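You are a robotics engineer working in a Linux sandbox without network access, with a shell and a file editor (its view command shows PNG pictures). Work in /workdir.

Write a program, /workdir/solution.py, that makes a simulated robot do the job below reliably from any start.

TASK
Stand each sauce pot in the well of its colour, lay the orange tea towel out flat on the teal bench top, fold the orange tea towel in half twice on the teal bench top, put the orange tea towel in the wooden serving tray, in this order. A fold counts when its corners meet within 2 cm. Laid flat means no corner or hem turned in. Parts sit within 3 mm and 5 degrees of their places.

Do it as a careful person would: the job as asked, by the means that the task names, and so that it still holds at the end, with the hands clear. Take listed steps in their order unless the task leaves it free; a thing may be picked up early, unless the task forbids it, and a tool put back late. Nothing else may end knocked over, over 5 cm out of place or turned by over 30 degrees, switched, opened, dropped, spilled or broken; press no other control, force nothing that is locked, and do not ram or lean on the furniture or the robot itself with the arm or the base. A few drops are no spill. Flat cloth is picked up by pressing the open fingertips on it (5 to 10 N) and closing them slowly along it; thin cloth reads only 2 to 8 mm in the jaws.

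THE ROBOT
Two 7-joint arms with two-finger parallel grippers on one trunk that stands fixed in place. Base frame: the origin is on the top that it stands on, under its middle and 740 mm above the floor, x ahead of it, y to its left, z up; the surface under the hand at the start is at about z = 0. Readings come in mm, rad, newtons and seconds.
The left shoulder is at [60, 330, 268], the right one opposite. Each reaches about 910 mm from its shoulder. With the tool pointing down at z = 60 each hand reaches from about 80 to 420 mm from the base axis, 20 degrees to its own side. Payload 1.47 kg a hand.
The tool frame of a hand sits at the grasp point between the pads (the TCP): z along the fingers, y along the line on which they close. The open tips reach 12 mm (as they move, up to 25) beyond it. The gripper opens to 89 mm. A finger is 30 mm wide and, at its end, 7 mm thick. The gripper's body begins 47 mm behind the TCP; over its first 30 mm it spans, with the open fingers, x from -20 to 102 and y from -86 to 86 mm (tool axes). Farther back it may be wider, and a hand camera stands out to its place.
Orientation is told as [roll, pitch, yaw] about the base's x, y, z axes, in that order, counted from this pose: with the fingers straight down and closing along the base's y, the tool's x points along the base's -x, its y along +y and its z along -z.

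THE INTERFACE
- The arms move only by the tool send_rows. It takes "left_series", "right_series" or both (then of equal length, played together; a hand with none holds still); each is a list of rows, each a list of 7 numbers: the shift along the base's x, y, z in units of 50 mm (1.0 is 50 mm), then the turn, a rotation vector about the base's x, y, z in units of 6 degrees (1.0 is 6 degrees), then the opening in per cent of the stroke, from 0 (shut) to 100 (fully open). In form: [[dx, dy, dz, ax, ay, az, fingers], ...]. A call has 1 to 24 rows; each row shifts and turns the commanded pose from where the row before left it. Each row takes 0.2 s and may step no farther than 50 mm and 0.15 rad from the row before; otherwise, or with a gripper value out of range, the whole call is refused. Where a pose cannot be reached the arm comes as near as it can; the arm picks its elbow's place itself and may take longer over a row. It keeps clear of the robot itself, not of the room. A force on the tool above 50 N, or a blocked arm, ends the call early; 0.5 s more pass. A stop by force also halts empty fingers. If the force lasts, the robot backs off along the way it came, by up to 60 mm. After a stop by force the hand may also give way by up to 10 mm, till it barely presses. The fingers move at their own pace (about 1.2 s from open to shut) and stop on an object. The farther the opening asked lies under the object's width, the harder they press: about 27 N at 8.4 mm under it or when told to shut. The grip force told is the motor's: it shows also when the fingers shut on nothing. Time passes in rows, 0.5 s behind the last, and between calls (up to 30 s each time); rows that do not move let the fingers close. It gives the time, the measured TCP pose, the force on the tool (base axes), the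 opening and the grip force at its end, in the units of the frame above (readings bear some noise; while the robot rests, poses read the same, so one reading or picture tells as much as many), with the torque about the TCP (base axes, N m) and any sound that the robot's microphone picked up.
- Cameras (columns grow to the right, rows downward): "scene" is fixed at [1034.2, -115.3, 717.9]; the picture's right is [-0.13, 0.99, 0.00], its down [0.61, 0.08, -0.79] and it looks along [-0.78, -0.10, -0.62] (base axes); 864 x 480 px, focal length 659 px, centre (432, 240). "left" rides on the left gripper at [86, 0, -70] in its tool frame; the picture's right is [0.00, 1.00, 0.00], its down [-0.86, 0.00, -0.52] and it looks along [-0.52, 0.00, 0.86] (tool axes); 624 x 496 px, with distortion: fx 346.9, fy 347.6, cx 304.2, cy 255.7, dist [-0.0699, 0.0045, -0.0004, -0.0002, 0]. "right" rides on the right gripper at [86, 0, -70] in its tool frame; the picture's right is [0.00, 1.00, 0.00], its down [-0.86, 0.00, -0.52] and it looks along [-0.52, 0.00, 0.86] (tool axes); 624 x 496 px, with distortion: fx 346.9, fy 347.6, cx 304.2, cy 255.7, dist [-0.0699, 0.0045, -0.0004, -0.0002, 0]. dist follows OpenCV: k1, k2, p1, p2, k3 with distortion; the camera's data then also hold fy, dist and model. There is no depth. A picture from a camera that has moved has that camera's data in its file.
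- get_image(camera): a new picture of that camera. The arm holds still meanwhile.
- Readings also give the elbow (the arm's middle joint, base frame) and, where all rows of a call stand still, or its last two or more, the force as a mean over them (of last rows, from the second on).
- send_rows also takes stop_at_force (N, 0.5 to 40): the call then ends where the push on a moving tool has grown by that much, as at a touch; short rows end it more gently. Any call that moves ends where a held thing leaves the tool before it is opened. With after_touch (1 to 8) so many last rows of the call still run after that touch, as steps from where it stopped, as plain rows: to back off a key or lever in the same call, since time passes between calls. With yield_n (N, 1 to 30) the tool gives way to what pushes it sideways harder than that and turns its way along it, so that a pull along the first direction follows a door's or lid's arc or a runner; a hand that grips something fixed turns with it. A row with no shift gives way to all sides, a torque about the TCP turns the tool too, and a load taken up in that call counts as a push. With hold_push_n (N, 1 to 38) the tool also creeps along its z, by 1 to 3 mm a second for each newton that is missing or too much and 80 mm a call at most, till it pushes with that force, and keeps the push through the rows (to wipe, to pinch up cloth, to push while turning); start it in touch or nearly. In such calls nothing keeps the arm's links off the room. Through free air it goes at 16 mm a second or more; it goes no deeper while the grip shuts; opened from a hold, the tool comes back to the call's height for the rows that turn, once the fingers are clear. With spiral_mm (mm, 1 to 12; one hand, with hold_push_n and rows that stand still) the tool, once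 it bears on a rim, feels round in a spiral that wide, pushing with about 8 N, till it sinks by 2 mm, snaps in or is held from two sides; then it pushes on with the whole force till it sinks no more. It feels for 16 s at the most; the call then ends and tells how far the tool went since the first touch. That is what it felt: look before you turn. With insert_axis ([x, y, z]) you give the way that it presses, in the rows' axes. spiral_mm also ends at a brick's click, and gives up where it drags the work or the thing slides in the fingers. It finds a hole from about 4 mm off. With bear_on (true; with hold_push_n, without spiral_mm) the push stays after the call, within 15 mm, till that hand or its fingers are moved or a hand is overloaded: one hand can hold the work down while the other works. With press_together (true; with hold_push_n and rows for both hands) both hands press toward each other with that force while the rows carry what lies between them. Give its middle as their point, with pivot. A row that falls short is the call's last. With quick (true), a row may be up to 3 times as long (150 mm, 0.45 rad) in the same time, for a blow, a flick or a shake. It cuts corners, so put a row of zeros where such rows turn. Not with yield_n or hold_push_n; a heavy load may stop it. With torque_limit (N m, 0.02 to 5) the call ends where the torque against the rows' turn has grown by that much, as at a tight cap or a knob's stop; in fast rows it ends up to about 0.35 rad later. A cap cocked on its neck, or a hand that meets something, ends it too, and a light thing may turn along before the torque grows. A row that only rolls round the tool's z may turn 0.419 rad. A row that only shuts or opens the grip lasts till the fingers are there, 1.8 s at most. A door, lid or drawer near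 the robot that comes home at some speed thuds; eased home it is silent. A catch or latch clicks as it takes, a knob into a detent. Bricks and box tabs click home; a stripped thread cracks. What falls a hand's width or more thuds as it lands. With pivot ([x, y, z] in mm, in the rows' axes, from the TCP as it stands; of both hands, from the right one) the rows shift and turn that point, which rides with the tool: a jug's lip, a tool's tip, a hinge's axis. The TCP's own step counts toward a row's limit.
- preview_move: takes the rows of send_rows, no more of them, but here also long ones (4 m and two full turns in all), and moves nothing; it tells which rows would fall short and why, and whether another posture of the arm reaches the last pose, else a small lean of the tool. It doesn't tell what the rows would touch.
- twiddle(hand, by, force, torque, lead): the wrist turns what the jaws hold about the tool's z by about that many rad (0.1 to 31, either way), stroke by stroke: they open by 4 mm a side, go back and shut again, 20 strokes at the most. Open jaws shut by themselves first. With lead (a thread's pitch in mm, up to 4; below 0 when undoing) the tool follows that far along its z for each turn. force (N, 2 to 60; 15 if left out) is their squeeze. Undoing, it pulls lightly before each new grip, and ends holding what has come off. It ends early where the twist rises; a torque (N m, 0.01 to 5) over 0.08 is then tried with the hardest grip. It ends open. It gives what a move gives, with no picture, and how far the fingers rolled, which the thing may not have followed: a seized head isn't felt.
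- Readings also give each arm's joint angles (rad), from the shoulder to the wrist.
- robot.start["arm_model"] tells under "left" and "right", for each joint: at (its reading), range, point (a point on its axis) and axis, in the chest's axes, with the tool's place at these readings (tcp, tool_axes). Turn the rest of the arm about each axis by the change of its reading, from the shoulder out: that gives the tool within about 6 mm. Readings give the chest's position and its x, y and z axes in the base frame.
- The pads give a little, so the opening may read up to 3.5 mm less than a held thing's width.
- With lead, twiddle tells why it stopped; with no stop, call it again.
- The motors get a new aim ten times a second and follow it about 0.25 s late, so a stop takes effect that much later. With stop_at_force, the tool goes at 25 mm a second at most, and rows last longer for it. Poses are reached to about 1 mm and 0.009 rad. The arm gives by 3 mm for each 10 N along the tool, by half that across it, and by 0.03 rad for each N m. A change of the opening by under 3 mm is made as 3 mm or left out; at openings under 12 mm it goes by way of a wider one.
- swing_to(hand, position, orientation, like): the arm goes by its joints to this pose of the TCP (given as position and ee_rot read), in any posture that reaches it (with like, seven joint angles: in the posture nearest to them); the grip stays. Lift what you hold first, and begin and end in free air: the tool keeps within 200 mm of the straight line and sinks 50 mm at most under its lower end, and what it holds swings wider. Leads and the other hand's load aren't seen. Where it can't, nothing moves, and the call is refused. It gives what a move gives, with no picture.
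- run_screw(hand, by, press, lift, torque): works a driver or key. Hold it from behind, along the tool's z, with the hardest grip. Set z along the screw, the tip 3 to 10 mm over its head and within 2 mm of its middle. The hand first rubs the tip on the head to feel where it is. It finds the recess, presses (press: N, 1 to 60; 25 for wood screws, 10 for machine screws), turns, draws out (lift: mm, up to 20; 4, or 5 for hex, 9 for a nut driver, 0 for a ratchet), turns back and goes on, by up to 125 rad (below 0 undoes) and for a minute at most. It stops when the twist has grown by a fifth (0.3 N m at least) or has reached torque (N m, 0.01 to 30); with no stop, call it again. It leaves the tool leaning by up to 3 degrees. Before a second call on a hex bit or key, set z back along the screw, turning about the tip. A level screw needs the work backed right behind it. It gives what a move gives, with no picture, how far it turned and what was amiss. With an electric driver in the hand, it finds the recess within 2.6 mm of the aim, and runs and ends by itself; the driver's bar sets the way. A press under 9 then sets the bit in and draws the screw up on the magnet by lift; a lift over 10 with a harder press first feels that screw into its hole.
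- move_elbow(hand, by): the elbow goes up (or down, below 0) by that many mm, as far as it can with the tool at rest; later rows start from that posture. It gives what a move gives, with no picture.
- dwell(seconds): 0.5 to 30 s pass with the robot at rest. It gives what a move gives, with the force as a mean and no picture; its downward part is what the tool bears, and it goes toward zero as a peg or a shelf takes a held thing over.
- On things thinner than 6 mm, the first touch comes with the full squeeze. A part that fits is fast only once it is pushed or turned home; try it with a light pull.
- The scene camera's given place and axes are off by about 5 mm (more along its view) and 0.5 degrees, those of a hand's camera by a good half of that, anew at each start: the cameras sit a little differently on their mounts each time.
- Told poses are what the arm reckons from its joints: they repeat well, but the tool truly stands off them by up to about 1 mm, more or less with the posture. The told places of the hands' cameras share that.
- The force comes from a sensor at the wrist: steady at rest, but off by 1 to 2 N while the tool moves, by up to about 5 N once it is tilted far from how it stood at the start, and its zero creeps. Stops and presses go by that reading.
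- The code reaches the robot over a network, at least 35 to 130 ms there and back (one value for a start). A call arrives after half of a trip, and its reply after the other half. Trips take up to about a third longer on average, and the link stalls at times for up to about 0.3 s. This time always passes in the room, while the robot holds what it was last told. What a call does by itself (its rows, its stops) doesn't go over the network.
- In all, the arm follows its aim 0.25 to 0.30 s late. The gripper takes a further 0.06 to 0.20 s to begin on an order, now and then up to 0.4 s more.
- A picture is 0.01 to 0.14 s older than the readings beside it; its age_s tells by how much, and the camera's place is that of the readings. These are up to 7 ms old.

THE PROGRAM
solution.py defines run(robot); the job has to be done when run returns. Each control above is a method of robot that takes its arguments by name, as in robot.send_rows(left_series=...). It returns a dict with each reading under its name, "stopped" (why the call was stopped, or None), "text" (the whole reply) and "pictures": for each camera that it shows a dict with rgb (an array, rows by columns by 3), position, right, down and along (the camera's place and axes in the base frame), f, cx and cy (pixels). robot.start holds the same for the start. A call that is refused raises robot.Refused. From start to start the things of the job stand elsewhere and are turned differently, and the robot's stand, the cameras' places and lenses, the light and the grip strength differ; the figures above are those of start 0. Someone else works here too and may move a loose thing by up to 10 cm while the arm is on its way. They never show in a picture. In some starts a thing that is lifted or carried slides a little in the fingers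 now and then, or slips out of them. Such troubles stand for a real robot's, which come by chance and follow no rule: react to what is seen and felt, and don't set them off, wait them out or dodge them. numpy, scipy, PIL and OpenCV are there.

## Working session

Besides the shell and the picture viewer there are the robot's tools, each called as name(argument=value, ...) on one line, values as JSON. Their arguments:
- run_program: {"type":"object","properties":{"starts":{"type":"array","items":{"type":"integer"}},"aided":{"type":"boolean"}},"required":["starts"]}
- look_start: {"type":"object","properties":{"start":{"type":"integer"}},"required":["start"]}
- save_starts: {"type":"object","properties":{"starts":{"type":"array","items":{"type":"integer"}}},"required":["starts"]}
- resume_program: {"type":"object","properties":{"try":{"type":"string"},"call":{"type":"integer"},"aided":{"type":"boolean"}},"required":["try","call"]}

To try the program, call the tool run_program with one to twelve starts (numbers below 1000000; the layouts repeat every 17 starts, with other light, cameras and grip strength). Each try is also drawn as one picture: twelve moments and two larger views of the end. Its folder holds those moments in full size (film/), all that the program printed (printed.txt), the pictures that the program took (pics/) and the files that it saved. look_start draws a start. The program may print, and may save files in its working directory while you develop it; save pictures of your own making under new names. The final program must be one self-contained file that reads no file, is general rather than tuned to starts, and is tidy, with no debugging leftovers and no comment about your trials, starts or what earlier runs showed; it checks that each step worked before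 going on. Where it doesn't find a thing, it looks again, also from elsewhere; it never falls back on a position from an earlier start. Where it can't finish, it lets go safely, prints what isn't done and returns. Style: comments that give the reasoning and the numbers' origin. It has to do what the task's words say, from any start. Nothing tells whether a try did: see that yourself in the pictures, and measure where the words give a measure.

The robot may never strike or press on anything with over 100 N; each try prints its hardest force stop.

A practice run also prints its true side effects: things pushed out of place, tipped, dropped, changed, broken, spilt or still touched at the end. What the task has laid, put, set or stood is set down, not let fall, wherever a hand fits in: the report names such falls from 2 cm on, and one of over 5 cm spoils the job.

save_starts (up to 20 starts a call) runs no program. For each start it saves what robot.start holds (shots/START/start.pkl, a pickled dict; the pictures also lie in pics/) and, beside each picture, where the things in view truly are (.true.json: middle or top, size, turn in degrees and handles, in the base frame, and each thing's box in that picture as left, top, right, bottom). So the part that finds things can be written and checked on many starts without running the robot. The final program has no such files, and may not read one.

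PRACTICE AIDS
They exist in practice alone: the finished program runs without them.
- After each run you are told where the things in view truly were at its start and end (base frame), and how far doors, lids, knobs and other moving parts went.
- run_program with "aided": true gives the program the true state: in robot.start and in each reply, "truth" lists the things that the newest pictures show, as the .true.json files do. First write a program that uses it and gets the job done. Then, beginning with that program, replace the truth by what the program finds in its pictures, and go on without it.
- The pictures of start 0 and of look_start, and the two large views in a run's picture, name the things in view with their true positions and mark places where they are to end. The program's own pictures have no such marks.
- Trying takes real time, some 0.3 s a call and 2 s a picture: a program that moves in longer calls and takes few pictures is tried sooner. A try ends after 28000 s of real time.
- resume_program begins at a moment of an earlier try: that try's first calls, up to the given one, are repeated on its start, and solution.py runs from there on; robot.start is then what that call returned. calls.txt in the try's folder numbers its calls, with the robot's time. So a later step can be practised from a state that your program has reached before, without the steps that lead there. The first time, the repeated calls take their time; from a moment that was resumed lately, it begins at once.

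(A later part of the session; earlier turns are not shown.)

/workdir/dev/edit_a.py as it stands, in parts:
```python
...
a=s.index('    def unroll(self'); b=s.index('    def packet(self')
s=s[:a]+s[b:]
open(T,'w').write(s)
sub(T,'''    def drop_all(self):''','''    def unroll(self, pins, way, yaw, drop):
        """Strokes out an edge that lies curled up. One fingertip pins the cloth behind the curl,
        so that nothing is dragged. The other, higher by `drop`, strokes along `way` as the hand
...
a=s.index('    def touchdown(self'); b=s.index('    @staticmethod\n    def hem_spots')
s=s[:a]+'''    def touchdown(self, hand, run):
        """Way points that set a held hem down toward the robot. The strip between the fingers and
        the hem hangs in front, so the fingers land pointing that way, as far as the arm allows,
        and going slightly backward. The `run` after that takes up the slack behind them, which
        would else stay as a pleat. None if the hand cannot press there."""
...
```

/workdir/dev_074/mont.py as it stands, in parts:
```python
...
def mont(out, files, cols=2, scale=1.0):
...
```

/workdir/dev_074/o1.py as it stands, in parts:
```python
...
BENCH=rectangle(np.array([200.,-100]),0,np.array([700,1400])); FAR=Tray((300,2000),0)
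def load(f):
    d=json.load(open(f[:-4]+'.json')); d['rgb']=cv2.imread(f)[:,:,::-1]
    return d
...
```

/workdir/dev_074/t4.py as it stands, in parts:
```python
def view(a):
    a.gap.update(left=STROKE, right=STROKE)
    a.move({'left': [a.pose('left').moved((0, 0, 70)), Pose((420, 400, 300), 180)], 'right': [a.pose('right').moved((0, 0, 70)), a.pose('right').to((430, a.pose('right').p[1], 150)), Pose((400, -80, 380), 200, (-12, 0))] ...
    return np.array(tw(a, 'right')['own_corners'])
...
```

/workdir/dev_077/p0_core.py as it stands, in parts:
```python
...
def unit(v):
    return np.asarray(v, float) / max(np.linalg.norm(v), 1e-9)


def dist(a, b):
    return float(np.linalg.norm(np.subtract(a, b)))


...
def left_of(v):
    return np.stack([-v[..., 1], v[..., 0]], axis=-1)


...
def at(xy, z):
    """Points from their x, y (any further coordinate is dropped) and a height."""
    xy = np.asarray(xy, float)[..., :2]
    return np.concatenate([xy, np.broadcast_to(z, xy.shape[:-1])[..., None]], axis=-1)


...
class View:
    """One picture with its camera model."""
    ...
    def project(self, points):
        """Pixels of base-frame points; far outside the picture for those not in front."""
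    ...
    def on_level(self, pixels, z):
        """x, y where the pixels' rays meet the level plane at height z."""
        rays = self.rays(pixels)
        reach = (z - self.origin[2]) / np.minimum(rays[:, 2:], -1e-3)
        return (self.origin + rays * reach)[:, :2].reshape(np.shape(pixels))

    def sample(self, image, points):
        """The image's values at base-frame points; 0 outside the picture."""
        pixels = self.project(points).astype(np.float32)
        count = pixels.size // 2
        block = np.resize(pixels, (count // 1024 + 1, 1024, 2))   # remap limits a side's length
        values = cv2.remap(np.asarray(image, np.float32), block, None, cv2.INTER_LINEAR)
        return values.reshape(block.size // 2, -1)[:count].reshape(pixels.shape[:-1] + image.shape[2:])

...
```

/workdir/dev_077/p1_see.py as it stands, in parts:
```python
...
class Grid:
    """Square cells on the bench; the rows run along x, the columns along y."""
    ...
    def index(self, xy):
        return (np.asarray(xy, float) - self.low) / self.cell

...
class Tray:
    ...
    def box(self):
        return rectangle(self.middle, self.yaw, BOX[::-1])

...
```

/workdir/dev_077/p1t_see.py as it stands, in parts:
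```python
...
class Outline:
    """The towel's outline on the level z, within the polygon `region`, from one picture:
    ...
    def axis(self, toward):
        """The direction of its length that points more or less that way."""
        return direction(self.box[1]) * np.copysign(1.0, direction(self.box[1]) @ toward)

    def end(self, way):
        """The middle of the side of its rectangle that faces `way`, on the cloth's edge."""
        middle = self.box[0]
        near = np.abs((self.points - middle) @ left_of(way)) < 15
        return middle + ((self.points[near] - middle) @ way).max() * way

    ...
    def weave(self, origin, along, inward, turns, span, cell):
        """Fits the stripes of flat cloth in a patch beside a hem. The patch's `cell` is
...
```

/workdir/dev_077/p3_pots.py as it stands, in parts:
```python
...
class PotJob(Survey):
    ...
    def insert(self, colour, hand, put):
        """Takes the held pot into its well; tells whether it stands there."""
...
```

```bash
cd /workdir; cat dev/f3.py; python3 dev/f3.py '07?' | cut -c1-200; grep -h "  hems" runs/0[67]*/log.txt | awk '{print $2}' | sort -n | tr '\n' ' '
```

```text
import sys,glob,re,json,numpy as np
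for d in sorted(sum((glob.glob('/workdir/runs/%s_*/log.txt'%r) for r in sys.argv[1:]),[])):
    L=open(d).read().split('\n'); C0=None
    for i,l in enumerate(L):
        t=re.search(r'\{(\d+) (\[\[.*?\]\])',l)
        if t and l.startswith('  pic'): C0=np.array(json.loads(t.group(2)),float)
        if not l.startswith('FOLD') or l.startswith('FOLD ()') or C0 is None: continue
        v=[np.array(json.loads(x),float) for x in re.findall(r'(\[[^\[\]]*\])',l)][-2:]
        way=(v[1]-v[0])/np.linalg.norm(v[1]-v[0]); op='';C=None;bal=''
        for m in L[i+1:i+22]:
            if m.startswith(('STATE','FOLD')): break
            if m.startswith('  lifted'): op=m.split()[1]
            if m.startswith('  balance'): bal=np.mean([float(x) for x in re.findall(r':(-?[0-9.]+)',m)][-4:])
            t=re.search(r'\{(\d+) (\[\[.*?\]\])',m)
            if t and m.startswith(('  pic','  scene')): C=np.array(json.loads(t.group(2)),float); top=t.group(1)
        if C is None or not op or float(op)>7.5: continue
        s0=C0[:,:2]@way; far=np.argsort(s0)[2:]; fl,fu=far[np.argsort(C0[far,2]+C[far,2]*.5)]
        mate={0:1,1:0,2:3,3:2}; hl,hu=mate[fl],mate[fu]
        s=C[:,:2]@way-v[1]@way; x=C[:,:2]@[way[1],-way[0]]; x-=x[fl]
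        print(d[14:25],'op %-4s'%op,'bal %5.2f'%(bal or 0),'before: up-low held %3.0f far %3.0f'%(s0[hu]-s0[hl],s0[fu]-s0[fl]),'| after: L1 %3.0f L2 %3.0f L3 %3.0f top %3.0f  d %3.0f'%(s[fl],s[fu],s[hu],s[hl],s[hu]-s[hl]),' x %3.0f %3.0f %3.0f  z %2.0f %2.0f topz'%(x[fu],x[hu],x[hl],C[hu,2],C[hl,2]),top,'spread %.0f'%max(np.linalg.norm(p-q) for p in C for q in C))
074_start68 op 3.6  bal  0.08 before: up-low held   1 far   1 | after: L1  45 L2  46 L3  68 top  49  d  19  x  -0  -2  -6  z  3  6 topz 24 spread 23
074_start74 op 4.4  bal -0.10 before: up-low held  -5 far  -5 | after: L1  12 L2   7 L3  18 top   0  d  17  x   3  -6  -2  z  9 16 topz 25 spread 19
074_start77 op 4    bal -0.28 before: up-low held  -0 far  -4 | after: L1 -13 L2 -17 L3   3 top  -2  d   5  x   2  -3  -8  z  2 13 topz 20 spread 21
074_start81 op 4.4  bal -0.20 before: up-low held   3 far  -2 | after: L1   1 L2  -1 L3  18 top  -2  d  20  x   1  -2  -3  z  4 12 topz 20 spread 22
074_start83 op 3.7  bal -0.05 before: up-low held   2 far -11 | after: L1  -0 L2  -4 L3  -1 top  -3  d   2  x   2  -2   1  z  5  5 topz 22 spread 6
075_start35 op 5.1  bal -0.10 before: up-low held   6 far  10 | after: L1  -0 L2   7 L3  -9 top   6  d -15  x  -4  -4  -5  z 12  9 topz 24 spread 19
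076_start35 op 4.3  bal -0.12 before: up-low held  -6 far -10 | after: L1   3 L2  -3 L3  10 top  -0  d  10  x   5  -1   1  z  4 13 topz 21 spread 14
077_start84 op 3.2  bal -0.14 before: up-low held  -2 far  -4 | after: L1  -7 L2 -10 L3  17 top  -8  d  24  x   4  -9   9  z  7  7 topz 33 spread 30
077_start84 op 5.1  bal -0.09 before: up-low held   5 far   2 | after: L1   2 L2   4 L3  15 top  10  d   5  x   1   1   4  z  3 13 topz 20 spread 15
077_start85 op 4.8  bal -0.19 before: up-low held  -6 far  -6 | after: L1  -2 L2  -7 L3   8 top  -6  d  14  x   3   2   5  z  3 12 topz 22 spread 17
077_start86 op 4.4  bal -0.17 before: up-low held  -5 far  -9 | after: L1   3 L2  -5 L3  12 top  -7  d  19  x   2  -9  -0  z  2  6 topz 23 spread 21
077_start87 op 6.8  bal -0.13 before: up-low held   1 far  -6 | after: L1  -9 L2 -14 L3   8 top -10  d  18  x   1 -10  -5  z  4 12 topz 25 spread 25
077_start87 op 3.2  bal -0.17 before: up-low held  -5 far  -3 | after: L1 -10 L2 -13 L3   9 top  -4  d  13  x   2  -1   3  z  7  8 topz 21 spread 22
077_start88 op 4.5  bal  0.05 before: up-low held  -6 far -11 | after: L1  -2 L2 -13 L3  12 top -13  d  25  x  -0 -16  -2  z  9  7 topz 24 spread 30
077_start91 op 4    bal -0.15 before: up-low held -10 far  -5 | after: L1  -2 L2  -7 L3   8 top -12  d  20  x   4  -1   4  z  3 11 topz 24 spread 22
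077_start93 op 5.5  bal -0.02 before: up-low held   2 far -13 | after: L1   1 L2  -5 L3  -4 top  -7  d   3  x   2   0   4  z  5 13 topz 16 spread 15
077_start94 op 4.5  bal -0.09 before: up-low held  -3 far  -4 | after: L1  -2 L2  -7 L3  13 top  -8  d  21  x   2  -1   6  z  2 10 topz 23 spread 24
077_start96 op 3.1  bal  0.18 before: up-low held   7 far  -1 | after: L1  -9 L2  -9 L3  13 top  17  d  -4  x   2   1 -10  z  1  7 topz 22 spread 29
077_start98 op 3.6  bal -0.24 before: up-low held  -4 far  -2 | after: L1 -13 L2 -13 L3  11 top  -9  d  20  x   1  -4   7  z  3  9 topz 24 spread 25
077_start98 op 3.6  bal -0.13 before: up-low held -22 far -10 | after: L1 -11 L2 -16 L3   6 top -14  d  20  x   5   4   1  z  4 22 topz 22 spread 27
3.6 4 4 4.3 4.5 4.7 4.9 5.1 5.1 5.1 5.1 5.2 5.6 5.7 5.9 6.1 6.5 6.8 6.8 7.3 8.9 
```

```bash
cd /workdir; cat > dev/f4.py <<'E'
import sys,glob,re,json,numpy as np
for d in sorted(sum((glob.glob('/workdir/runs/%s_*/log.txt'%r) for r in sys.argv[1:]),[])):
    L=open(d).read().split('\n'); C0=None
    for i,l in enumerate(L):
        t=re.search(r'\{(\d+) (\[\[.*?\]\])',l)
        if t and l.startswith('  pic'): C0=np.array(json.loads(t.group(2)),float)
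        if not l.startswith('FOLD') or l.startswith('FOLD ()') or C0 is None: continue
        v=[np.array(json.loads(x),float) for x in re.findall(r'(\[[^\[\]]*\])',l)][-2:]
        way=(v[1]-v[0])/np.linalg.norm(v[1]-v[0]); op='';Cs=[]
        for m in L[i+1:i+24]:
            if m.startswith(('STATE','FOLD')): break
            if m.startswith('  lifted'): op=m.split()[1]
            t=re.search(r'\{(\d+) (\[\[.*?\]\])',m)
            if t and m.startswith(('  pic','  scene')): Cs.append(np.array(json.loads(t.group(2)),float))
        if not Cs or not op: continue
        C=Cs[-1]
        s0=C0[:,:2]@way; far=np.argsort(s0)[2:]; fl,fu=far[np.argsort(C0[far,2]+C[far,2]*.5)]
        mate={0:1,1:0,2:3,3:2}; hl,hu=mate[fl],mate[fu]
        S=lambda C:C[:,:2]@way-v[1]@way
        x0=C0[:,:2]@[way[1],-way[0]]; e=C0[:,:2]@way-v[0]@way
        print(d[14:25],'op %-4s'%op,'len %3.0f'%np.linalg.norm(v[1]-v[0]),'held lo %3.0f up %3.0f x %3.0f | far lo %3.0f up %3.0f x %3.0f |'%(e[hl],e[hu],x0[hu]-x0[hl],S(C0)[fl],S(C0)[fu],x0[fu]-x0[fl]),' '.join('[%3.0f %3.0f %3.0f]'%tuple(S(c)[[fl,hu,hl]]) for c in Cs[:6]))
E
python3 dev/f4.py '07?' '06[5-9]' | cut -c1-220
```

```text
074_start68 op 12.2 len 398 held lo  -3 up   3 x  -8 | far lo  -2 up  -1 x  -0 | [-22 -416 -417]
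074_start68 op 3.6  len 394 held lo  -4 up  -3 x  -0 | far lo  -4 up  -3 x  -0 | [ -6 -71 -58] [ 44  67  49] [ 45  68  49] [ 45  68  49]
074_start74 op 4.4  len 393 held lo   2 up  -3 x   3 | far lo   4 up  -1 x  -0 | [ -1 -57 -55] [ -0   5 -15] [ 12  18   0] [ 12  18   0]
074_start77 op 4    len 402 held lo  -1 up  -1 x   3 | far lo  -4 up  -9 x   2 | [-13 -75 -75] [-13   2 -14] [-13   3  -2] [-13   3  -2]
074_start81 op 4.4  len 397 held lo  -5 up  -2 x   7 | far lo  -2 up  -4 x   1 | [ -5 -81 -79] [  1  18  -3] [  1  18  -2] [  1  18  -2]
074_start83 op 3.7  len 392 held lo  -1 up   1 x   2 | far lo   4 up  -7 x   1 | [ -2 -89 -89] [ -0  -1  -2] [ -0  -1  -3] [ -0  -1  -3]
075_start35 op 5.1  len 399 held lo  -0 up   6 x  -4 | far lo  -8 up   2 x  -4 | [ -6 -68 -66] [ -5 -23  -0] [ -4 -16   2] [ -0  -9   6] [ -0  -9   6]
076_start35 op 4.3  len 399 held lo   6 up  -0 x   4 | far lo   2 up  -8 x   4 | [ -6 -71 -75] [ -5   1 -27] [ -4   2 -12] [ -1   6  -8] [  1   9  -3] [  3  10  -0]
077_start84 op 11.6 len 396 held lo   0 up   1 x   0 | far lo   0 up  -4 x   2 | [-20 -413 -411]
077_start84 op 3.2  len 394 held lo   0 up  -1 x -11 | far lo  -2 up  -7 x   3 | [ -9 -59 -68] [ -9  14 -11] [ -8  15 -10] [ -7  17  -7] [ -7  17  -8] [ -7  17  -8]
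077_start84 op 5.1  len 396 held lo  -4 up   1 x   2 | far lo  -4 up  -2 x   1 | [ -8 -55 -86] [ -8   4 -66] [ -1  12   0] [  0  13   3] [  2  15  10]
077_start85 op 4.8  len 399 held lo   7 up   1 x   4 | far lo   3 up  -3 x   3 | [ -6 -72 -75] [ -6   3 -26] [ -4   5 -13] [ -2   7  -9] [ -2   8  -6] [ -2   8  -6]
077_start86 op 4.4  len 397 held lo   2 up  -3 x   2 | far lo   1 up  -8 x   2 | [ -3 -65 -67] [ -3   4 -15] [  0   7 -12] [  2   9  -9] [  3  12  -7] [  3  12  -7]
077_start87 op 6.8  len 398 held lo   0 up   1 x   2 | far lo   0 up  -6 x   1 | [-12 -74 -75] [-12 -81 -79] [-11   6 -14] [ -9   7 -11] [ -9   8 -10] [ -9   8 -10]
077_start87 op 12.1 len 397 held lo  -1 up  -3 x   2 | far lo  -1 up  -3 x   1 | [-21 -420 -415]
077_start87 op 3.2  len 395 held lo  -2 up  -6 x  -7 | far lo  -2 up  -6 x   1 | [-14 -77 -76] [-13   5 -12] [-13   6  -8] [-10   9  -4] [-10   9  -4]
077_start88 op 4.5  len 399 held lo   5 up  -1 x   1 | far lo   4 up  -7 x  -2 | [ -3 -57 -79] [ -3   8 -21] [ -4   9 -16] [ -3   9 -13] [ -2  12 -13] [ -2  12 -13]
077_start91 op 4    len 401 held lo   9 up  -1 x   3 | far lo   0 up  -5 x   4 | [ -4 -81 -78] [ -4   5 -19] [ -3   7 -14] [ -2   8 -12] [ -2   8 -12] [ -2   8 -12]
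077_start93 op 5.5  len 399 held lo   3 up   5 x   0 | far lo   1 up -12 x  -2 | [ -4 -56 -75] [ -4 -10 -18] [ -1  -7 -11] [  0  -5  -7] [  1  -4  -7] [  1  -4  -7]
077_start94 op 4.5  len 399 held lo   5 up   2 x   3 | far lo  -1 up  -5 x   1 | [ -6 -66 -77] [ -7   8 -16] [ -6   8 -12] [ -3  11  -9] [ -2  13  -8] [ -2  13  -8]
077_start96 op 3.1  len 400 held lo  -0 up   7 x   3 | far lo  -3 up  -4 x   2 | [-13 -59 -87] [-13   5 -56] [-13   5  13] [-10   9  14] [ -9  13  17] [ -9  13  17]
077_start98 op 10.8 len 395 held lo  -5 up  -4 x   3 | far lo  -5 up  -6 x   2 | [-21 -415 -411]
077_start98 op 3.6  len 395 held lo  -1 up  -5 x  -5 | far lo  -6 up  -8 x   2 | [-14 -63 -72] [-14   7 -17] [-13   9 -12] [-12  11 -10] [-13  11  -9] [-13  11  -9]
077_start98 op 11.1 len 399 held lo   2 up  -3 x   1 | far lo  -3 up -12 x   2 | [-20 -412 -391]
077_start98 op 3.6  len 388 held lo  14 up  -7 x  22 | far lo  -3 up -13 x   2 | [-12 -63 -73] [-12   3 -40] [-12   4 -25] [-11   5 -23] [-11   6 -14] [-11   6 -14]
```

```bash
cd /workdir; cat dev/rs.py; grep -E "^320 " runs/033_start35/calls.txt; ls -la runs/076_start35 | head; grep -n -A22 "^FOLD" runs/077_start94/log.txt | cut -c1-250 | head -40; sed -n '/def by_opposite_corners/,/def start_afresh/p' dev_074/p4_towel.py; grep -h "KEEP -1" runs/07*/log.txt | sort | uniq -c | wc -l
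```

```text
"""rs.py extra.py TRY:TIME ... : builds solution.py for resuming; prints the call numbers"""
import sys,re,json,pickle,os
S={}
for a in sys.argv[2:]:
    run,t=a.split(':'); t=float(t)
    C=[l.split() for l in open(f'/workdir/runs/{run}/calls.txt') if l[0].isdigit()]
    c=[x for x in C if float(x[1])<=t+.5][-1]
    k=int(run.split('start')[1].split('_')[0]); st={'mount':{}}
    src=run
    if not any(l.startswith('survey') for l in open(f'/workdir/runs/{run}/log.txt')): src='017_start%d'%k
    for l in open(f'/workdir/runs/{src}/log.txt'):
        if l.startswith('mount'): st['mount'][l.split()[2]]=json.loads(re.search(r'\[.*?\]',l).group())
        if l.startswith('survey'):
            st['bench']=json.loads(re.search(r'\[\[.*?\]\]',l).group()); m=re.search(r'\]\] \((\[.*?\]) ([-0-9.]+)\)',l)
            if m: st['tray']=(json.loads(m.group(1)),float(m.group(2)))
        if l.startswith('area'): st['middle']=json.loads(re.search(r'\[.*?\]',l).group())
    st['k']=k; S[float(c[1])]=st; print(run,c)
p=pickle.load(open('/workdir/shots/0/start.pkl','rb'))
open('/tmp/extra.py','w').write('STATES=%r\nMODEL=%r\n'%(S,{k:p[k] for k in('arm_model','chest position')})+'''
def resumed(robot):
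    t = robot.start['time']; st = STATES[min(STATES, key=lambda s: abs(s - t))]
    for k, v in MODEL.items(): robot.start.setdefault(k, v)
    j = Dbg(robot); j.aided = True; j.k = st['k']
    j.bench = np.array(st['bench'], float); j.tray = Tray(*st['tray'])
    for h, m in st['mount'].items(): j.mount[h] = np.array(m)
    j.gap = {h: 0.0 if j.opening(h) < 14 else j.opening(h) for h in HANDS}
    if 'middle' in st:
        j.well_colours = list(COLOURS); j.pots = {c: (w, FLOOR_Z) for c, w in j.wells.items()}
        j.heap = [(*st['middle'], 0, 0, 0)]; j.choose_sides()
    return j
def guarded(robot, f):
    j = resumed(robot)
    try: f(j)
    except GiveUp as e: LOG('GIVEUP', e); print('GIVEUP', e)
    except Exception: LOG(_tb.format_exc()); print(_tb.format_exc()[-300:])
'''+open(sys.argv[1]).read())
os.system('sh /workdir/dev/b.sh /tmp/extra.py')
320 510.1 s get_image
total 1380
drwxr-xr-x   4 agent agent    4096 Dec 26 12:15 .
drwxr-xr-x 195 agent agent    4096 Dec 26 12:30 ..
-rw-r--r--   1 agent agent    8275 Jan  1  1970 calls.txt
drwxr-xr-x   2 agent agent    4096 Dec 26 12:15 film
-rw-r--r--   1 agent agent 1224159 Jan  1  1970 film.png
-rw-r--r--   1 agent agent    1349 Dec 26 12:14 log.txt
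drwxr-xr-x   2 agent agent    4096 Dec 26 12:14 pics
-rw-r--r--   1 agent agent       0 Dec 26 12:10 printed.txt
-rw-r--r--   1 agent agent  154045 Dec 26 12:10 solution.py
71:FOLD (2.5 right) [348,-478] [353,-79] 341
72-  balance 56/1.50:-0.17(16) 51/1.56:-0.15(18) 42/1.61:-0.19(19) 38/1.68:-0.27(18) 33/1.77:-0.22(18) 28/1.84:-0.14(18) 24/1.89:-0.20(17) 18/1.96:-0.05(18) 14/1.98:0.03(17)
73-  pinch ((right [354,-432,1] 179 7.7)) 363
74-   OFF 249 right [349,-431,32] [354,-435,40] 179 [-0.7,-5.7]
75-  lifted 4.5
76-  scene #40 252 {37 [[418,-146,22],[415,-91,2],[414,-86,1],[410,-157,10]] 0.25} (40 4.5)
77-  scene #41 255 {26 [[413,-72,4],[417,-91,2],[415,-87,1],[418,-96,16]] 0.26} (40 43.5)
78-  scene #42 261 {24 [[415,-72,5],[418,-90,2],[416,-86,1],[421,-92,10]] 0.27} (40 88.8)
79-  scene #43 267 {24 [[414,-69,6],[417,-88,2],[415,-83,1],[421,-89,11]] 0.27} (40 88.3)
80-  scene #44 273 {23 [[414,-67,2],[417,-87,2],[415,-82,1],[421,-88,10]] 0.27} (40 88.8)
81-  pic #45 right t 404 (0.247 ([351,-173] 90 [208,142]) [193,136] [208,142] [3.5,13.5,4.5,2.9] 0.958) {23 [[414,-67,2],[417,-87,2],[415,-82,1],[421,-88,10]] 0.27}
82-  packet [6.5,3.5] [13.0,-2.0] 13.5 0.833 0.743
83-STATE 3 404 0.833
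84-SPREAD 3 (24) [[414,-67,2],[417,-87,2],[415,-82,1],[421,-88,10]]
85-  close 3 #46 right {23 [[414,-67,2],[417,-87,2],[415,-82,1],[421,-88,10]] 0.27}
86-check ((1 [0.71,0.67]) (0.963 [0.29,1.58]) (0.963 [-0.17,0.17]) (0.963 [-0.12,-0.04]))
87-CARRY [351,-174,90] 25.4 left [547,66] 90 (34 34 42 42 42) 32 415
88-  slide left 180 [0.0,0.0] 32 32
89-  pic #49 left t 435 (0.228 ([460,65] 0 [184,142]) [183,137] [184,142] [4.8,3.9,6.1,2.0] 0.775) {23 [[578,3,2],[559,-1,2],[563,1,1],[558,-5,10]] 0.26}
90-  front 548
91-  packet [-28.0,3.5] [-5.0,-8.0] 6.09 0.884 0.914
92-CARRY [471,65,0] 1.42 left [548,65] 90 (34 34 42 42 42) 2 435
93-  slide right -90 [0.0,0.0] 2 2
    def by_opposite_corners(self):
        """Takes the trailing end too and lays the towel from both. Where that end lies too near
        to be the opposite corner, the towel is put down; it is then a better one to start from."""
        seen = self.see_from(self.aid, self.middle - 100 * self.side, 380.0, self.yaw - 45 * self.side[1])
        length = dist(seen.tip(-self.side).place, self.tips(self.lead)[:2]) if seen else 0.0
        LOG("  length", length)
        if length < 300 or not self.take_end(self.aid, seen, -self.side):
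            end = max((self.middle + s * self.side for s in range(140, 330, 20)),
                      key=lambda p: min(depth_in(self.bench, p), 70) + p @ self.side / 10)
            self.trailed = self.go({self.lead: [(at(end, 18), self.yaw)]}, 35.0)
            return
        for way in (-1, 1):
            if not (self.spread(way, 70, 30) and self.haul(self.shifted(HANDS, (25 * way * AHEAD, 8)), 20.0)):
                return
            self.release([self.lead])
            seen = self.see_from(self.lead, self.middle + 50 * self.side, 420.0)
            if seen is None or seen.share > 0.63 or not self.has_cloth(self.aid):
                return
            # The towel lies folded from corner to corner. Where the upper flap's long hem leads
            # to the lead's end, it covers the one that is wanted, and the towel is laid the other way.
            held = self.tips(self.aid)[:2]
            covered = any(len(hem.marks) >= 5 and hem.first[0] @ self.side > 0.3 and 200 < dist(hem.marks[0], held) < 310
                          for hem in seen.hems)
            LOG("KEEP", way, covered, held, [(hem.marks[0], len(hem.marks)) for hem in seen.hems], self.now["time"])
            if way > 0 or not covered:
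                self.by_next_corner(seen, way)
                return
            if not self.take_end(self.lead, seen, self.side):
                return

    def by_next_corner(self, seen, laid):
        """The aid keeps its corner while the lead takes the other one of the same long hem. That
        sticks out, 230 mm behind the line from corner to corner, on the lead's side."""
        held, tip = self.tips(self.aid)[:2], seen.tip(unit(0.7 * self.side - laid * AHEAD))
        inner = tip.place + 55 * unit(tip.spot - tip.place)
        spot = inner if not tip.corner and seen.depth(inner) > 28 else tip.spot
        LOG("  next", tip, dist(tip.place, held), laid * (held - tip.place) @ AHEAD)
        if (320 < dist(tip.place, held) < 430 and laid * (held - tip.place) @ AHEAD > 100
                and self.pinch({self.lead: self.pinch_pose(self.lead, spot, heading(held - spot))})):
            LOG("FLATTEN", "next", self.now["time"])
            self.lay_by_hem(-laid)

    def start_afresh(self, seen, likely=np.zeros(2)):
28
```

```bash
cd /workdir; cat dev/o1.py; cat dev/b.sh; cat dev/ed1.py; python3 dev/sm.py 074 | cut -c1-330
```

```text
import sys, json, numpy as np, cv2, time
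sys.path.insert(0,'/workdir/dev'); from mont import mont
exec(''.join(open('/workdir/dev/'+f).read() for f in ('p0_core.py','p1_see.py','p1t_see.py')))
_s=open('/workdir/dev/p4_towel.py').read(); HEM_IN,END_IN=40.,45.
import textwrap; exec(textwrap.dedent(_s[_s.index('    def hem_spots'):_s.index('    def hands_at')]))
BENCH=rectangle(np.array([200.,-100]),0,np.array([700,1400])); FAR=Tray((300,2000),0)
def load(f):
    d=json.load(open(f[:-4]+'.json')); d['rgb']=cv2.imread(f)[:,:,::-1]
    return d
def draw(f, cell=1.3, half=(190,270), bench=BENCH, tray=FAR):
    v=View(load(f)); o=Outline(v,bench,tray); draw.o=o
    mid=o.box[0] if o.found else np.array([350,-300.])
    g=Grid(mid-half,mid+half,cell)
    im=(v.sample(v.colour,at(g.xy,2)).clip(0,1)*255).astype(np.uint8)[:,:,::-1].copy()
    px=lambda p:tuple(int(round(c)) for c in g.index(p)[::-1])
    draw.px=px
    if o.found:
        for p,fr in zip(o.points[::2],o.free[::2]):
            c,r=px(p)
            if 0<=r<im.shape[0] and 0<=c<im.shape[1]: im[r,c]=(0,255,0) if fr else (255,0,255)
        for c in o.corners: cv2.circle(im,px(c.place),2,(255,0,0),-1)
        for h in o.hems:
            for m in h.marks: cv2.circle(im,px(m+6*h.first[1]*(1+(h.first[0]@left_of(h.first[1])>0))),2,(0,0,0) if h.first[0]@left_of(h.first[1])>0 else (255,255,0),-1)
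            cv2.putText(im,'%.2f/%d'%(h.score,len(h.marks)),px(h.marks[0]),0,.35,(255,255,255),1)
            sp=hem_spots(o,h)
            for p in sp or (): d=20*h.first[1]; cv2.line(im,px(p-d),px(p+d),(255,0,0),2)
        if o.share>=.8:
            for c,u in zip(o.frame,o.cuts): cv2.putText(im,'%.0f'%u,px(c),0,.4,(255,255,255),1)
        cv2.putText(im,'%.2f %s %s'%(o.share,o.box[2].round().astype(int),o.spans.min(1).round().astype(int)),(30,28),0,0.4,(0,255,255),1)
    for x in range(-200,800,100): cv2.putText(im,str(x),(0,int(g.index((x,0))[0])+4),0,.35,(255,255,255),1)
    for y in range(-900,900,100): cv2.putText(im,'|'+str(y),(int(g.index((0,y))[1])-2,im.shape[0]-4),0,.35,(255,255,255),1)
    cv2.putText(im,'/'.join([p for p in f.split('/') if p not in('runs','pics','','workdir')])[:-4],(30,14),0,0.4,(0,255,255),1)
    return im
if __name__=='__main__':
    mont(sys.argv[1],[draw(f,cell=float(sys.argv[3])) for f in sys.argv[4:]],int(sys.argv[2]))
cd /workdir; cat dev/p0_core.py dev/p1_see.py dev/p1t_see.py dev/p2_room.py dev/p3_pots.py dev/p4_towel.py dev/dbg.py "$@" > solution.py; python3 -c "import ast;ast.parse(open(\"solution.py\").read())"; date
import re
def sub(path, old, new, n=1):
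    s = open(path).read()
    assert s.count(old) == n, (path, s.count(old), old[:60])
    open(path, 'w').write(s.replace(old, new))
def between(path, a, b, new):
    s = open(path).read()
    i = s.index(a); j = s.index(b, i)
    open(path, 'w').write(s[:i] + new + s[j:])
68 (0) area[384,-399]|.18H|.23T-|.76L+<35,35/12>|.64L-<15,35/0>|.93d|.98L+<35,35/0>|.84d|.86d
   S1@579
   S2@620 (2 10) F lift12.2
   S2@664 F lift3.6|.25H|.19T-(.24)|.25H-(.54)K+<35,35/12>|.68L-<15,35/0>|.87d|.94?d|.96c|.97c|.97d|.97Lo-|.85d|.85d|.85L+<35,35/0> GIVEUP time 1198
69 (1) ~ GIVEUP no way was found to stand the whi 285
70 (2)  Traceback (most recent call last):
72 (4) area[373,-384]|.16H|.30T|.29T|.25T|.33T|.39L+<35,35/12>|.36H-(.47)K+<35,35/0>|.31H|.34L+<35,35/0>|.78d|.80?d|.81L-<25,35/0>|.84d|.86d|.90d|.93d|.93?d|.93d|.95c|.96Lo-|.85d|.85d|.85L+<35,35/12>|.81d|.93d|.94d|.97c|.98Lo+ GIVEUP time 1176
73 (5) ~area[328,-234]|.27H-(.56)K+<35,15/12>|.81d|.88????c|.88?L-<35,35/12>|.80?d|.88???d|.90d|.91c|.91?L+<35,15/12>Z|.81d|.85????L-<35,35/0>|.89?????d|.91d|.91c|.91c|.93??L+<35,25/0>|.78?????L-<35,35/0>|.85?????d|.90d|.90c|.91?H|.28T-(.57)|.58H-(.55v)+(.50)K-<35,35/0>|.86?????d|.94d|.95L+<35,25/0>|.93?????d|.94L-<35,35/0>|.85?
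74 (6) !~~~area[358,-348]|.23H|.31T-(.51)|.53L+<35,35/12>|.67L|.69L+<35,35/12>|.72d|.88L|.82L+<35,35/0>
   S1@995
   S2@1046 (10 6) F lift4.4|.26H-(.53) GIVEUP time 1205
77 (9) area[358,-256]|.23H|.31T-(.61)|.62H|.31T|.32T-(.48)|.50L+<35,35/0>|.57H|.41T~-(.58v)+(.51)K-<35,35/0>|.91d|.93d|.95??d|.96d|.98c
   S1@811
   S2@849 (4 5) F lift4
   S3@908 (21) C~ C C h4 land (18) END 1013 {27 [[290,519,17],[296,511,7],[ 1016
78 (10) area[358,-370]|.26H|.35T|.39T|.39T|.32T|.36T|.33T|.41T|.48T-(.48)K+<35,35/0>|.74d|.78L|.76H-(.52)K+<35,35/0>|.81d|.83d|.87d|.88d|.88L-<35,35/0>|.85d|.85d|.86L+<35,35/0>|.77d|.83d|.84d|.84L+<35,35/12> GIVEUP time 1203
79 (11) area[369,25]|.20H|.32T-(.55v)+(.50)K-<35,35/12>|.90d|.95d|.97L+|.33H-(.57)|.58L+|.35H|.37T|.36T-(.52)|.54L+|.24H|.44T-(.53)|.54H-(.54)K+|.29H-(.54)K+<35,35/12>|.42L+ GIVEUP time 1174
80 (12) area[317,-260]|.25H|.28T-(.49)|.52H-(.53)K+<35,25/12>|.70L-<35,35/0>|.93?d|.94????L+<35,25/12>|.72d|.72L-<35,35/12>|.72?d|.72L+<35,25/12>|.71L-<35,35/0>|.94?c|.94d|.94H-(.54)K+<35,25/0>|.80d|.85d|.87d|.89L-<35,35/12>|.72?d|.71L+<35,25/12>|.72L-<35,35/12>|.72?d|.72L+<35,25/0> GIVEUP time 1171
81 (13) area[313,-319]|.25H|.37T|.41T-(.53)K+<35,35/0>|.69H|.31H-(.48)K+<35,35/12>|.37H-(.51v)+(.50)K-<35,35/0>|.96d|.99c|.99c
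   S1@819
   S2@860 (2 8) F lift4.4|.25H~|.26H-(.53)K+<35,35/0>|.79d|.81d|.84d|.88?d|.88d|.87L-<35,35/0> GIVEUP time 1189
83 (15) ~area[362,-352]|.20H~|.30H-(.48)K+<35,35/0>|.45H|.28T|.31T|.24L+<35,35/12>|.29H-(.53)K+<35,35/0>|.91d|.93d|.93d|.93d|.93d|.93d|.94c|.95L-<35,35/0>|.94d
   S1@822
   S2@865 (3 11) F lift3.7
   S3@923 (6) C C C h6.1 land (11) END 1021 {29 [[324,414,23],[325,414,16], 1025
```

```bash
cd /workdir; cat > dev/g1.py <<'E'
import sys,glob,re; sys.path.insert(0,'/workdir/dev')
from o1 import *
import pickle
def samples(*runs):
  for d in sorted(sum((glob.glob('/workdir/runs/%s_*'%r) for r in runs),[])):
    L=open(d+'/log.txt').read().split('\n')
    F=sorted((f for f in glob.glob(d+'/pics/*.png') if '/000_' not in f),key=lambda f:int(f.split('/')[-1].split('_')[0]))
    mount={l.split()[2]:np.array(json.loads(re.search(r'\[.*?\]',l).group())) for l in L if l.startswith('mount')}
    last=None
    for i,l in enumerate(L):
        if l.startswith('  pic') and '{' in l: last=l
        if not l.startswith('FOLD') or l.startswith('FOLD ()'): continue
        def get(p):
            n=int(re.search(r'#(\d+)',p).group(1)); C=np.array(json.loads(re.search(r'(\[\[.*?\]\])',p).group(1)),float)
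            return View(load(F[n-1]),mount.get(p.split()[2],np.zeros(6))),C,n
        v=[np.array(json.loads(x),float) for x in re.findall(r'(\[[^\[\]]*\])',l)][-2:]
        way=unit(v[1]-v[0]); nxt=None; op=0
        for m in L[i+1:i+24]:
            if m.startswith(('STATE','FOLD')): break
            if m.startswith('  lifted'): op=float(m.split()[1])
            if m.startswith('  pic'): nxt=m
        if not nxt or not 0<op<7.5: continue
        v0,C0,n0=get(last); v1,C1,n1=get(nxt)
        s0=C0[:,:2]@way; far=np.argsort(s0)[2:]; fl,fu=far[np.argsort(C0[far,2]+C1[far,2]*.5)]
        mate={0:1,1:0,2:3,3:2}; order=[fl,fu,mate[fu],mate[fl]]
        yield d[14:],way,Outline(v0,BENCH,FAR,5.),C0[order],Outline(v1,BENCH,FAR,8.),C1[order],n1
def lag(seen,out,winding,cell,turns=range(-6,7,3)):
    out=seen.axis(out); axes=np.array([out,winding*left_of(out)]); corner=seen.box[0]+seen.box[2]@axes/2
    fit,top,_=seen.weave(corner-(10,5)@axes,*-axes,turns,16,cell)
    return corner,axes,top,fit
if __name__=='__main__':
  cells=[((13,100),(9,90)),((13,100),(9,50)),((13,62),(9,50))]
  for name,way,s,C0,p,C1,n in samples('074','077'):
    t=name[-7:]+' strip'
    for out,lo,up,w in((-way,3,2,1),(way,0,1,-1)):
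        t+=' | true %3.0f:'%((C0[lo]-C0[up])[:2]@out)
        for c in cells[:2]:
            corner,axes,top,fit=lag(s,out,w,c); t+=' %3.0f'%((s.end(axes[0])-top)@axes[0])
    t+='  || packet true %3.0f %3.0f z%2.0f'%((C1[:,:2]@way).max()-C1[3,:2]@way,(C1[:,0].max()-C1[3,0]),C1[3,2])
    for c in cells:
        corner,axes,top,fit=lag(p,way,-1,c); t+=' | %3.0f %3.0f err %3.0f %3.0f %.2f'%(*axes@(corner-top),*axes@(top-C1[3,:2]),fit)
    print(t,'cerr %3.0f %3.0f'%tuple(axes@corner-(C1[:,:2]@axes.T).max(0)))
E
python3 dev/g1.py
```

```text
start68 strip | true   1:  -8  -6 | true  -1:   6   4  || packet true  19   6 z 6 |   4   6 err  25   1 0.49 |   4   8 err  25  -1 0.44 |  18   6 err  11   2 0.68 cerr  10   1
start74 strip | true  -5:  -5  -5 | true   5:   2  -0  || packet true  17   4 z16 |   8  11 err  10  -6 0.88 |   8  11 err  10  -6 0.87 |  10  11 err   8  -6 0.87 cerr   2   2
start77 strip | true  -0:   7   5 | true   4:   0   0  || packet true   5  10 z13 |   6  21 err   1  -6 0.89 |   6  21 err   1  -6 0.86 |   8  19 err  -1  -4 0.85 cerr   2   5
start81 strip | true   3:  -2  -2 | true   2:   8   6  || packet true  20   4 z12 |  10   3 err  13   3 0.62 |  10   5 err  13   1 0.49 |  14   5 err   9   2 0.65 cerr   3   2
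start83 strip | true   2:   4   4 | true  11:  -5  -5  || packet true   3   1 z 5 |   8  -1 err  -5   5 0.91 |   6   3 err  -3   1 0.90 |   6   3 err  -3   1 0.88 cerr   0   3
start84 strip | true  -2:  -2  -2 | true   4:   1   1  || packet true  24   0 z 7 |  26  -1 err  -2   2 0.87 |  26  -1 err  -2   2 0.84 |  26   1 err  -2   0 0.84 cerr   0   2
start85 strip | true  -6:  -2  -2 | true   6:   7   7  || packet true  14   0 z12 |  10   9 err   3  -5 0.90 |  10   9 err   3  -5 0.88 |  10   7 err   3  -3 0.87 cerr  -1   4
start86 strip | true  -5:   3   3 | true   9:   3   3  || packet true  19   2 z 6 |  23  -2 err  -5   4 0.90 |  23  -2 err  -5   4 0.90 |  23  -2 err  -5   4 0.88 cerr  -2  -0
start87 strip | true   1:   3   3 | true   6:  -0  -0  || packet true  18   6 z12 |  20   1 err  -2   6 0.90 |  20   5 err  -2   2 0.89 |  22   3 err  -4   4 0.88 cerr  -0   1
start88 strip | true  -6:   4   4 | true  11:   3   3  || packet true  25   2 z 7 |  26   2 err  -1   2 0.89 |  26   4 err  -1   0 0.86 |  26   2 err  -1   2 0.84 cerr  -0   1
start91 strip | true -10:  -5  -5 | true   5:   8   8  || packet true  20   0 z11 |  14   3 err   4  -1 0.90 |  14   5 err   4  -3 0.89 |  14   5 err   4  -3 0.89 cerr  -2   2
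start93 strip | true   2:   6   6 | true  13:  -0  -0  || packet true   8   0 z13 |  10  -1 err  -4   2 0.91 |  10  -1 err  -4   2 0.90 |  10  -3 err  -4   4 0.88 cerr  -2   1
start94 strip | true  -3:   5   5 | true   4:   0   0  || packet true  21   0 z10 |  22  -3 err  -3   4 0.91 |  24  -5 err  -5   6 0.90 |  24  -5 err  -5   6 0.88 cerr  -2   1
start96 strip | true   7:  -1  -1 | true   1:   4   4  || packet true   0  12 z 7 |  -2   6 err   4   8 0.88 |  -4  10 err   6   4 0.88 |  -4  10 err   6   4 0.87 cerr   2   3
start98 strip | true  -4:   0   0 | true   2:  -0   2  || packet true  20   0 z 9 |  22  -1 err  -2   2 0.90 |  24  -0 err  -4   2 0.88 |  24  -2 err  -4   4 0.88 cerr  -0   2
start98 strip | true -22:  -8 -10 | true  10:   2   2  || packet true  20   4 z22 |  20   3 err   2   8 0.90 |  20   3 err   2   8 0.90 |  20   3 err   2   8 0.88 cerr   2   7
```

```bash
cd /workdir; cat > dev/g2.py <<'E'
import sys; sys.path.insert(0,'/workdir/dev')
from g1 import *
ims=[]
for name,way,s,C0,p,C1,n in samples('077'):
    if name[-2:] not in sys.argv[1:]: continue
    row=[]
    for out,lo,up in((-way,3,2),(way,0,1)):
        c=s.end(out); g=Grid(c-(85,50),c+(85,50),0.5)
        im=(s.view.sample(s.view.colour,at(g.xy,4)).clip(0,1)*255).astype(np.uint8)[:,:,::-1].copy()
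        for k,col in((lo,(255,0,0)),(up,(0,0,255))):
            cv2.circle(im,tuple(int(round(x)) for x in g.index(s.view.on_level(s.view.project(C0[k]),4))[::-1]),3,col,-1)
        cv2.putText(im,'%s z %d/%d'%(name[-2:],C0[lo,2],C0[up,2]),(5,14),0,.45,(0,255,255),1)
        ims.append(im)
mont('v/a.png',ims,8)
E
python3 dev/g2.py 88 86 93 94 91 85 84 87
```

```text
(no output)
```

View /workdir/v/a.png

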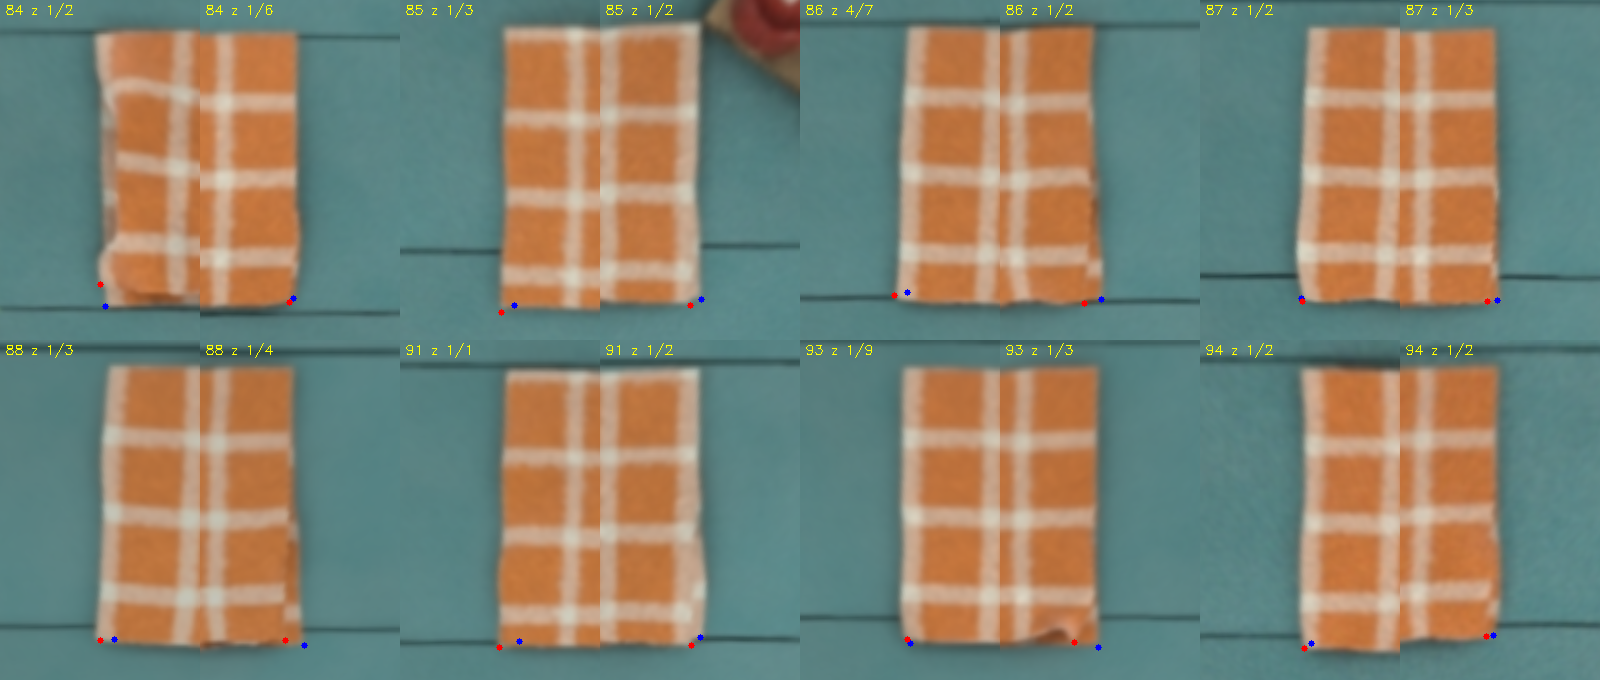

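```bash
cd /workdir; cat > dev/g3.py <<'E'
import sys,glob,re; sys.path.insert(0,'/workdir/dev')
from o1 import *
from scipy.signal import find_peaks
for d in sorted(glob.glob('/workdir/runs/077_*')):
    L=open(d+'/log.txt').read().split('\n')
    F=sorted((f for f in glob.glob(d+'/pics/*.png') if '/000_' not in f),key=lambda f:int(f.split('/')[-1].split('_')[0]))
    mount={l.split()[2]:np.array(json.loads(re.search(r'\[.*?\]',l).group())) for l in L if l.startswith('mount')}
    for i,l in enumerate(L):
        if l.startswith('STATE 1'):
            p=L[i-1]; n=int(re.search(r'#(\d+)',p).group(1)); C=np.array(json.loads(re.search(r'(\[\[.*?\]\])',p).group(1)),float)[:,:2]
            v=View(load(F[n-1]),mount.get(p.split()[2],np.zeros(6)))
            out=[]
            for a,b,c,e in((0,1,3,2),(0,3,1,2)):
                n=int(dist(C[a],C[b])); s=np.linspace(-.02,1.02,int(1.04*n)+1)[:,None]
                prof=0
                for w in (0.02,0.13,0.27,0.73,0.87,0.98) if b==1 else (0.05,0.15,0.25,0.75,0.85,0.95):
                    P=(C[a]*(1-w)+C[c]*w)*(1-s)+(C[b]*(1-w)+C[e]*w)*s
                    prof=prof+v.sample(v.pale,at(P,1)).clip(.5,.9)
                prof=ndimage.gaussian_filter1d(prof,2.5)
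                pk=find_peaks(prof,prominence=.4)[0]
                out.append((n,np.round(s[pk,0]*n).astype(int).tolist()))
            print(d[-2:],*out)
E
python3 dev/g3.py
```

```text
84 (386, [41, 79, 118, 157, 198, 237, 276, 315, 353]) (274, [23, 62, 102, 143, 183, 223, 261])
84 (390, [42, 81, 120, 160, 200, 240, 279, 318, 357]) (274, [22, 61, 101, 140, 180, 220, 259])
85 (387, [41, 80, 119, 158, 199, 238, 277, 316, 354]) (269, [22, 59, 96, 136, 175, 213, 252])
86 (392, [43, 83, 122, 162, 202, 241, 280, 319, 357]) (275, [21, 60, 100, 140, 180, 220, 258])
87 (388, [41, 81, 120, 159, 200, 239, 278, 317, 355]) (276, [22, 62, 101, 142, 182, 222, 261])
87 (397, [41, 80, 120, 160, 201, 241, 281, 321, 361]) (271, [22, 61, 100, 139, 177, 216, 254])
88 (386, [40, 79, 118, 158, 198, 236, 274, 312, 351]) (274, [24, 63, 102, 142, 182, 222, 261])
91 (382, [41, 79, 118, 157, 197, 235, 273, 312, 350]) (271, [24, 60, 98, 137, 176, 215, 254])
93 (377, [38, 77, 116, 155, 195, 234, 272, 311, 349]) (274, [23, 62, 102, 141, 181, 221, 258])
94 (389, [42, 81, 120, 161, 202, 242, 281, 320, 360]) (272, [24, 64, 102, 141, 180, 219, 256])
96 (389, [38, 78, 118, 158, 199, 239, 279, 319, 358]) (274, [21, 60, 100, 140, 180, 220, 260])
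98 (393, [46, 85, 125, 166, 208, 247, 286, 324, 362]) (276, [23, 63, 104, 146, 186, 225, 265])
98 (386, [44, 83, 123, 162, 203, 243, 282, 321, 361]) (269, [23, 63, 102, 142, 182, 220, 258])
```

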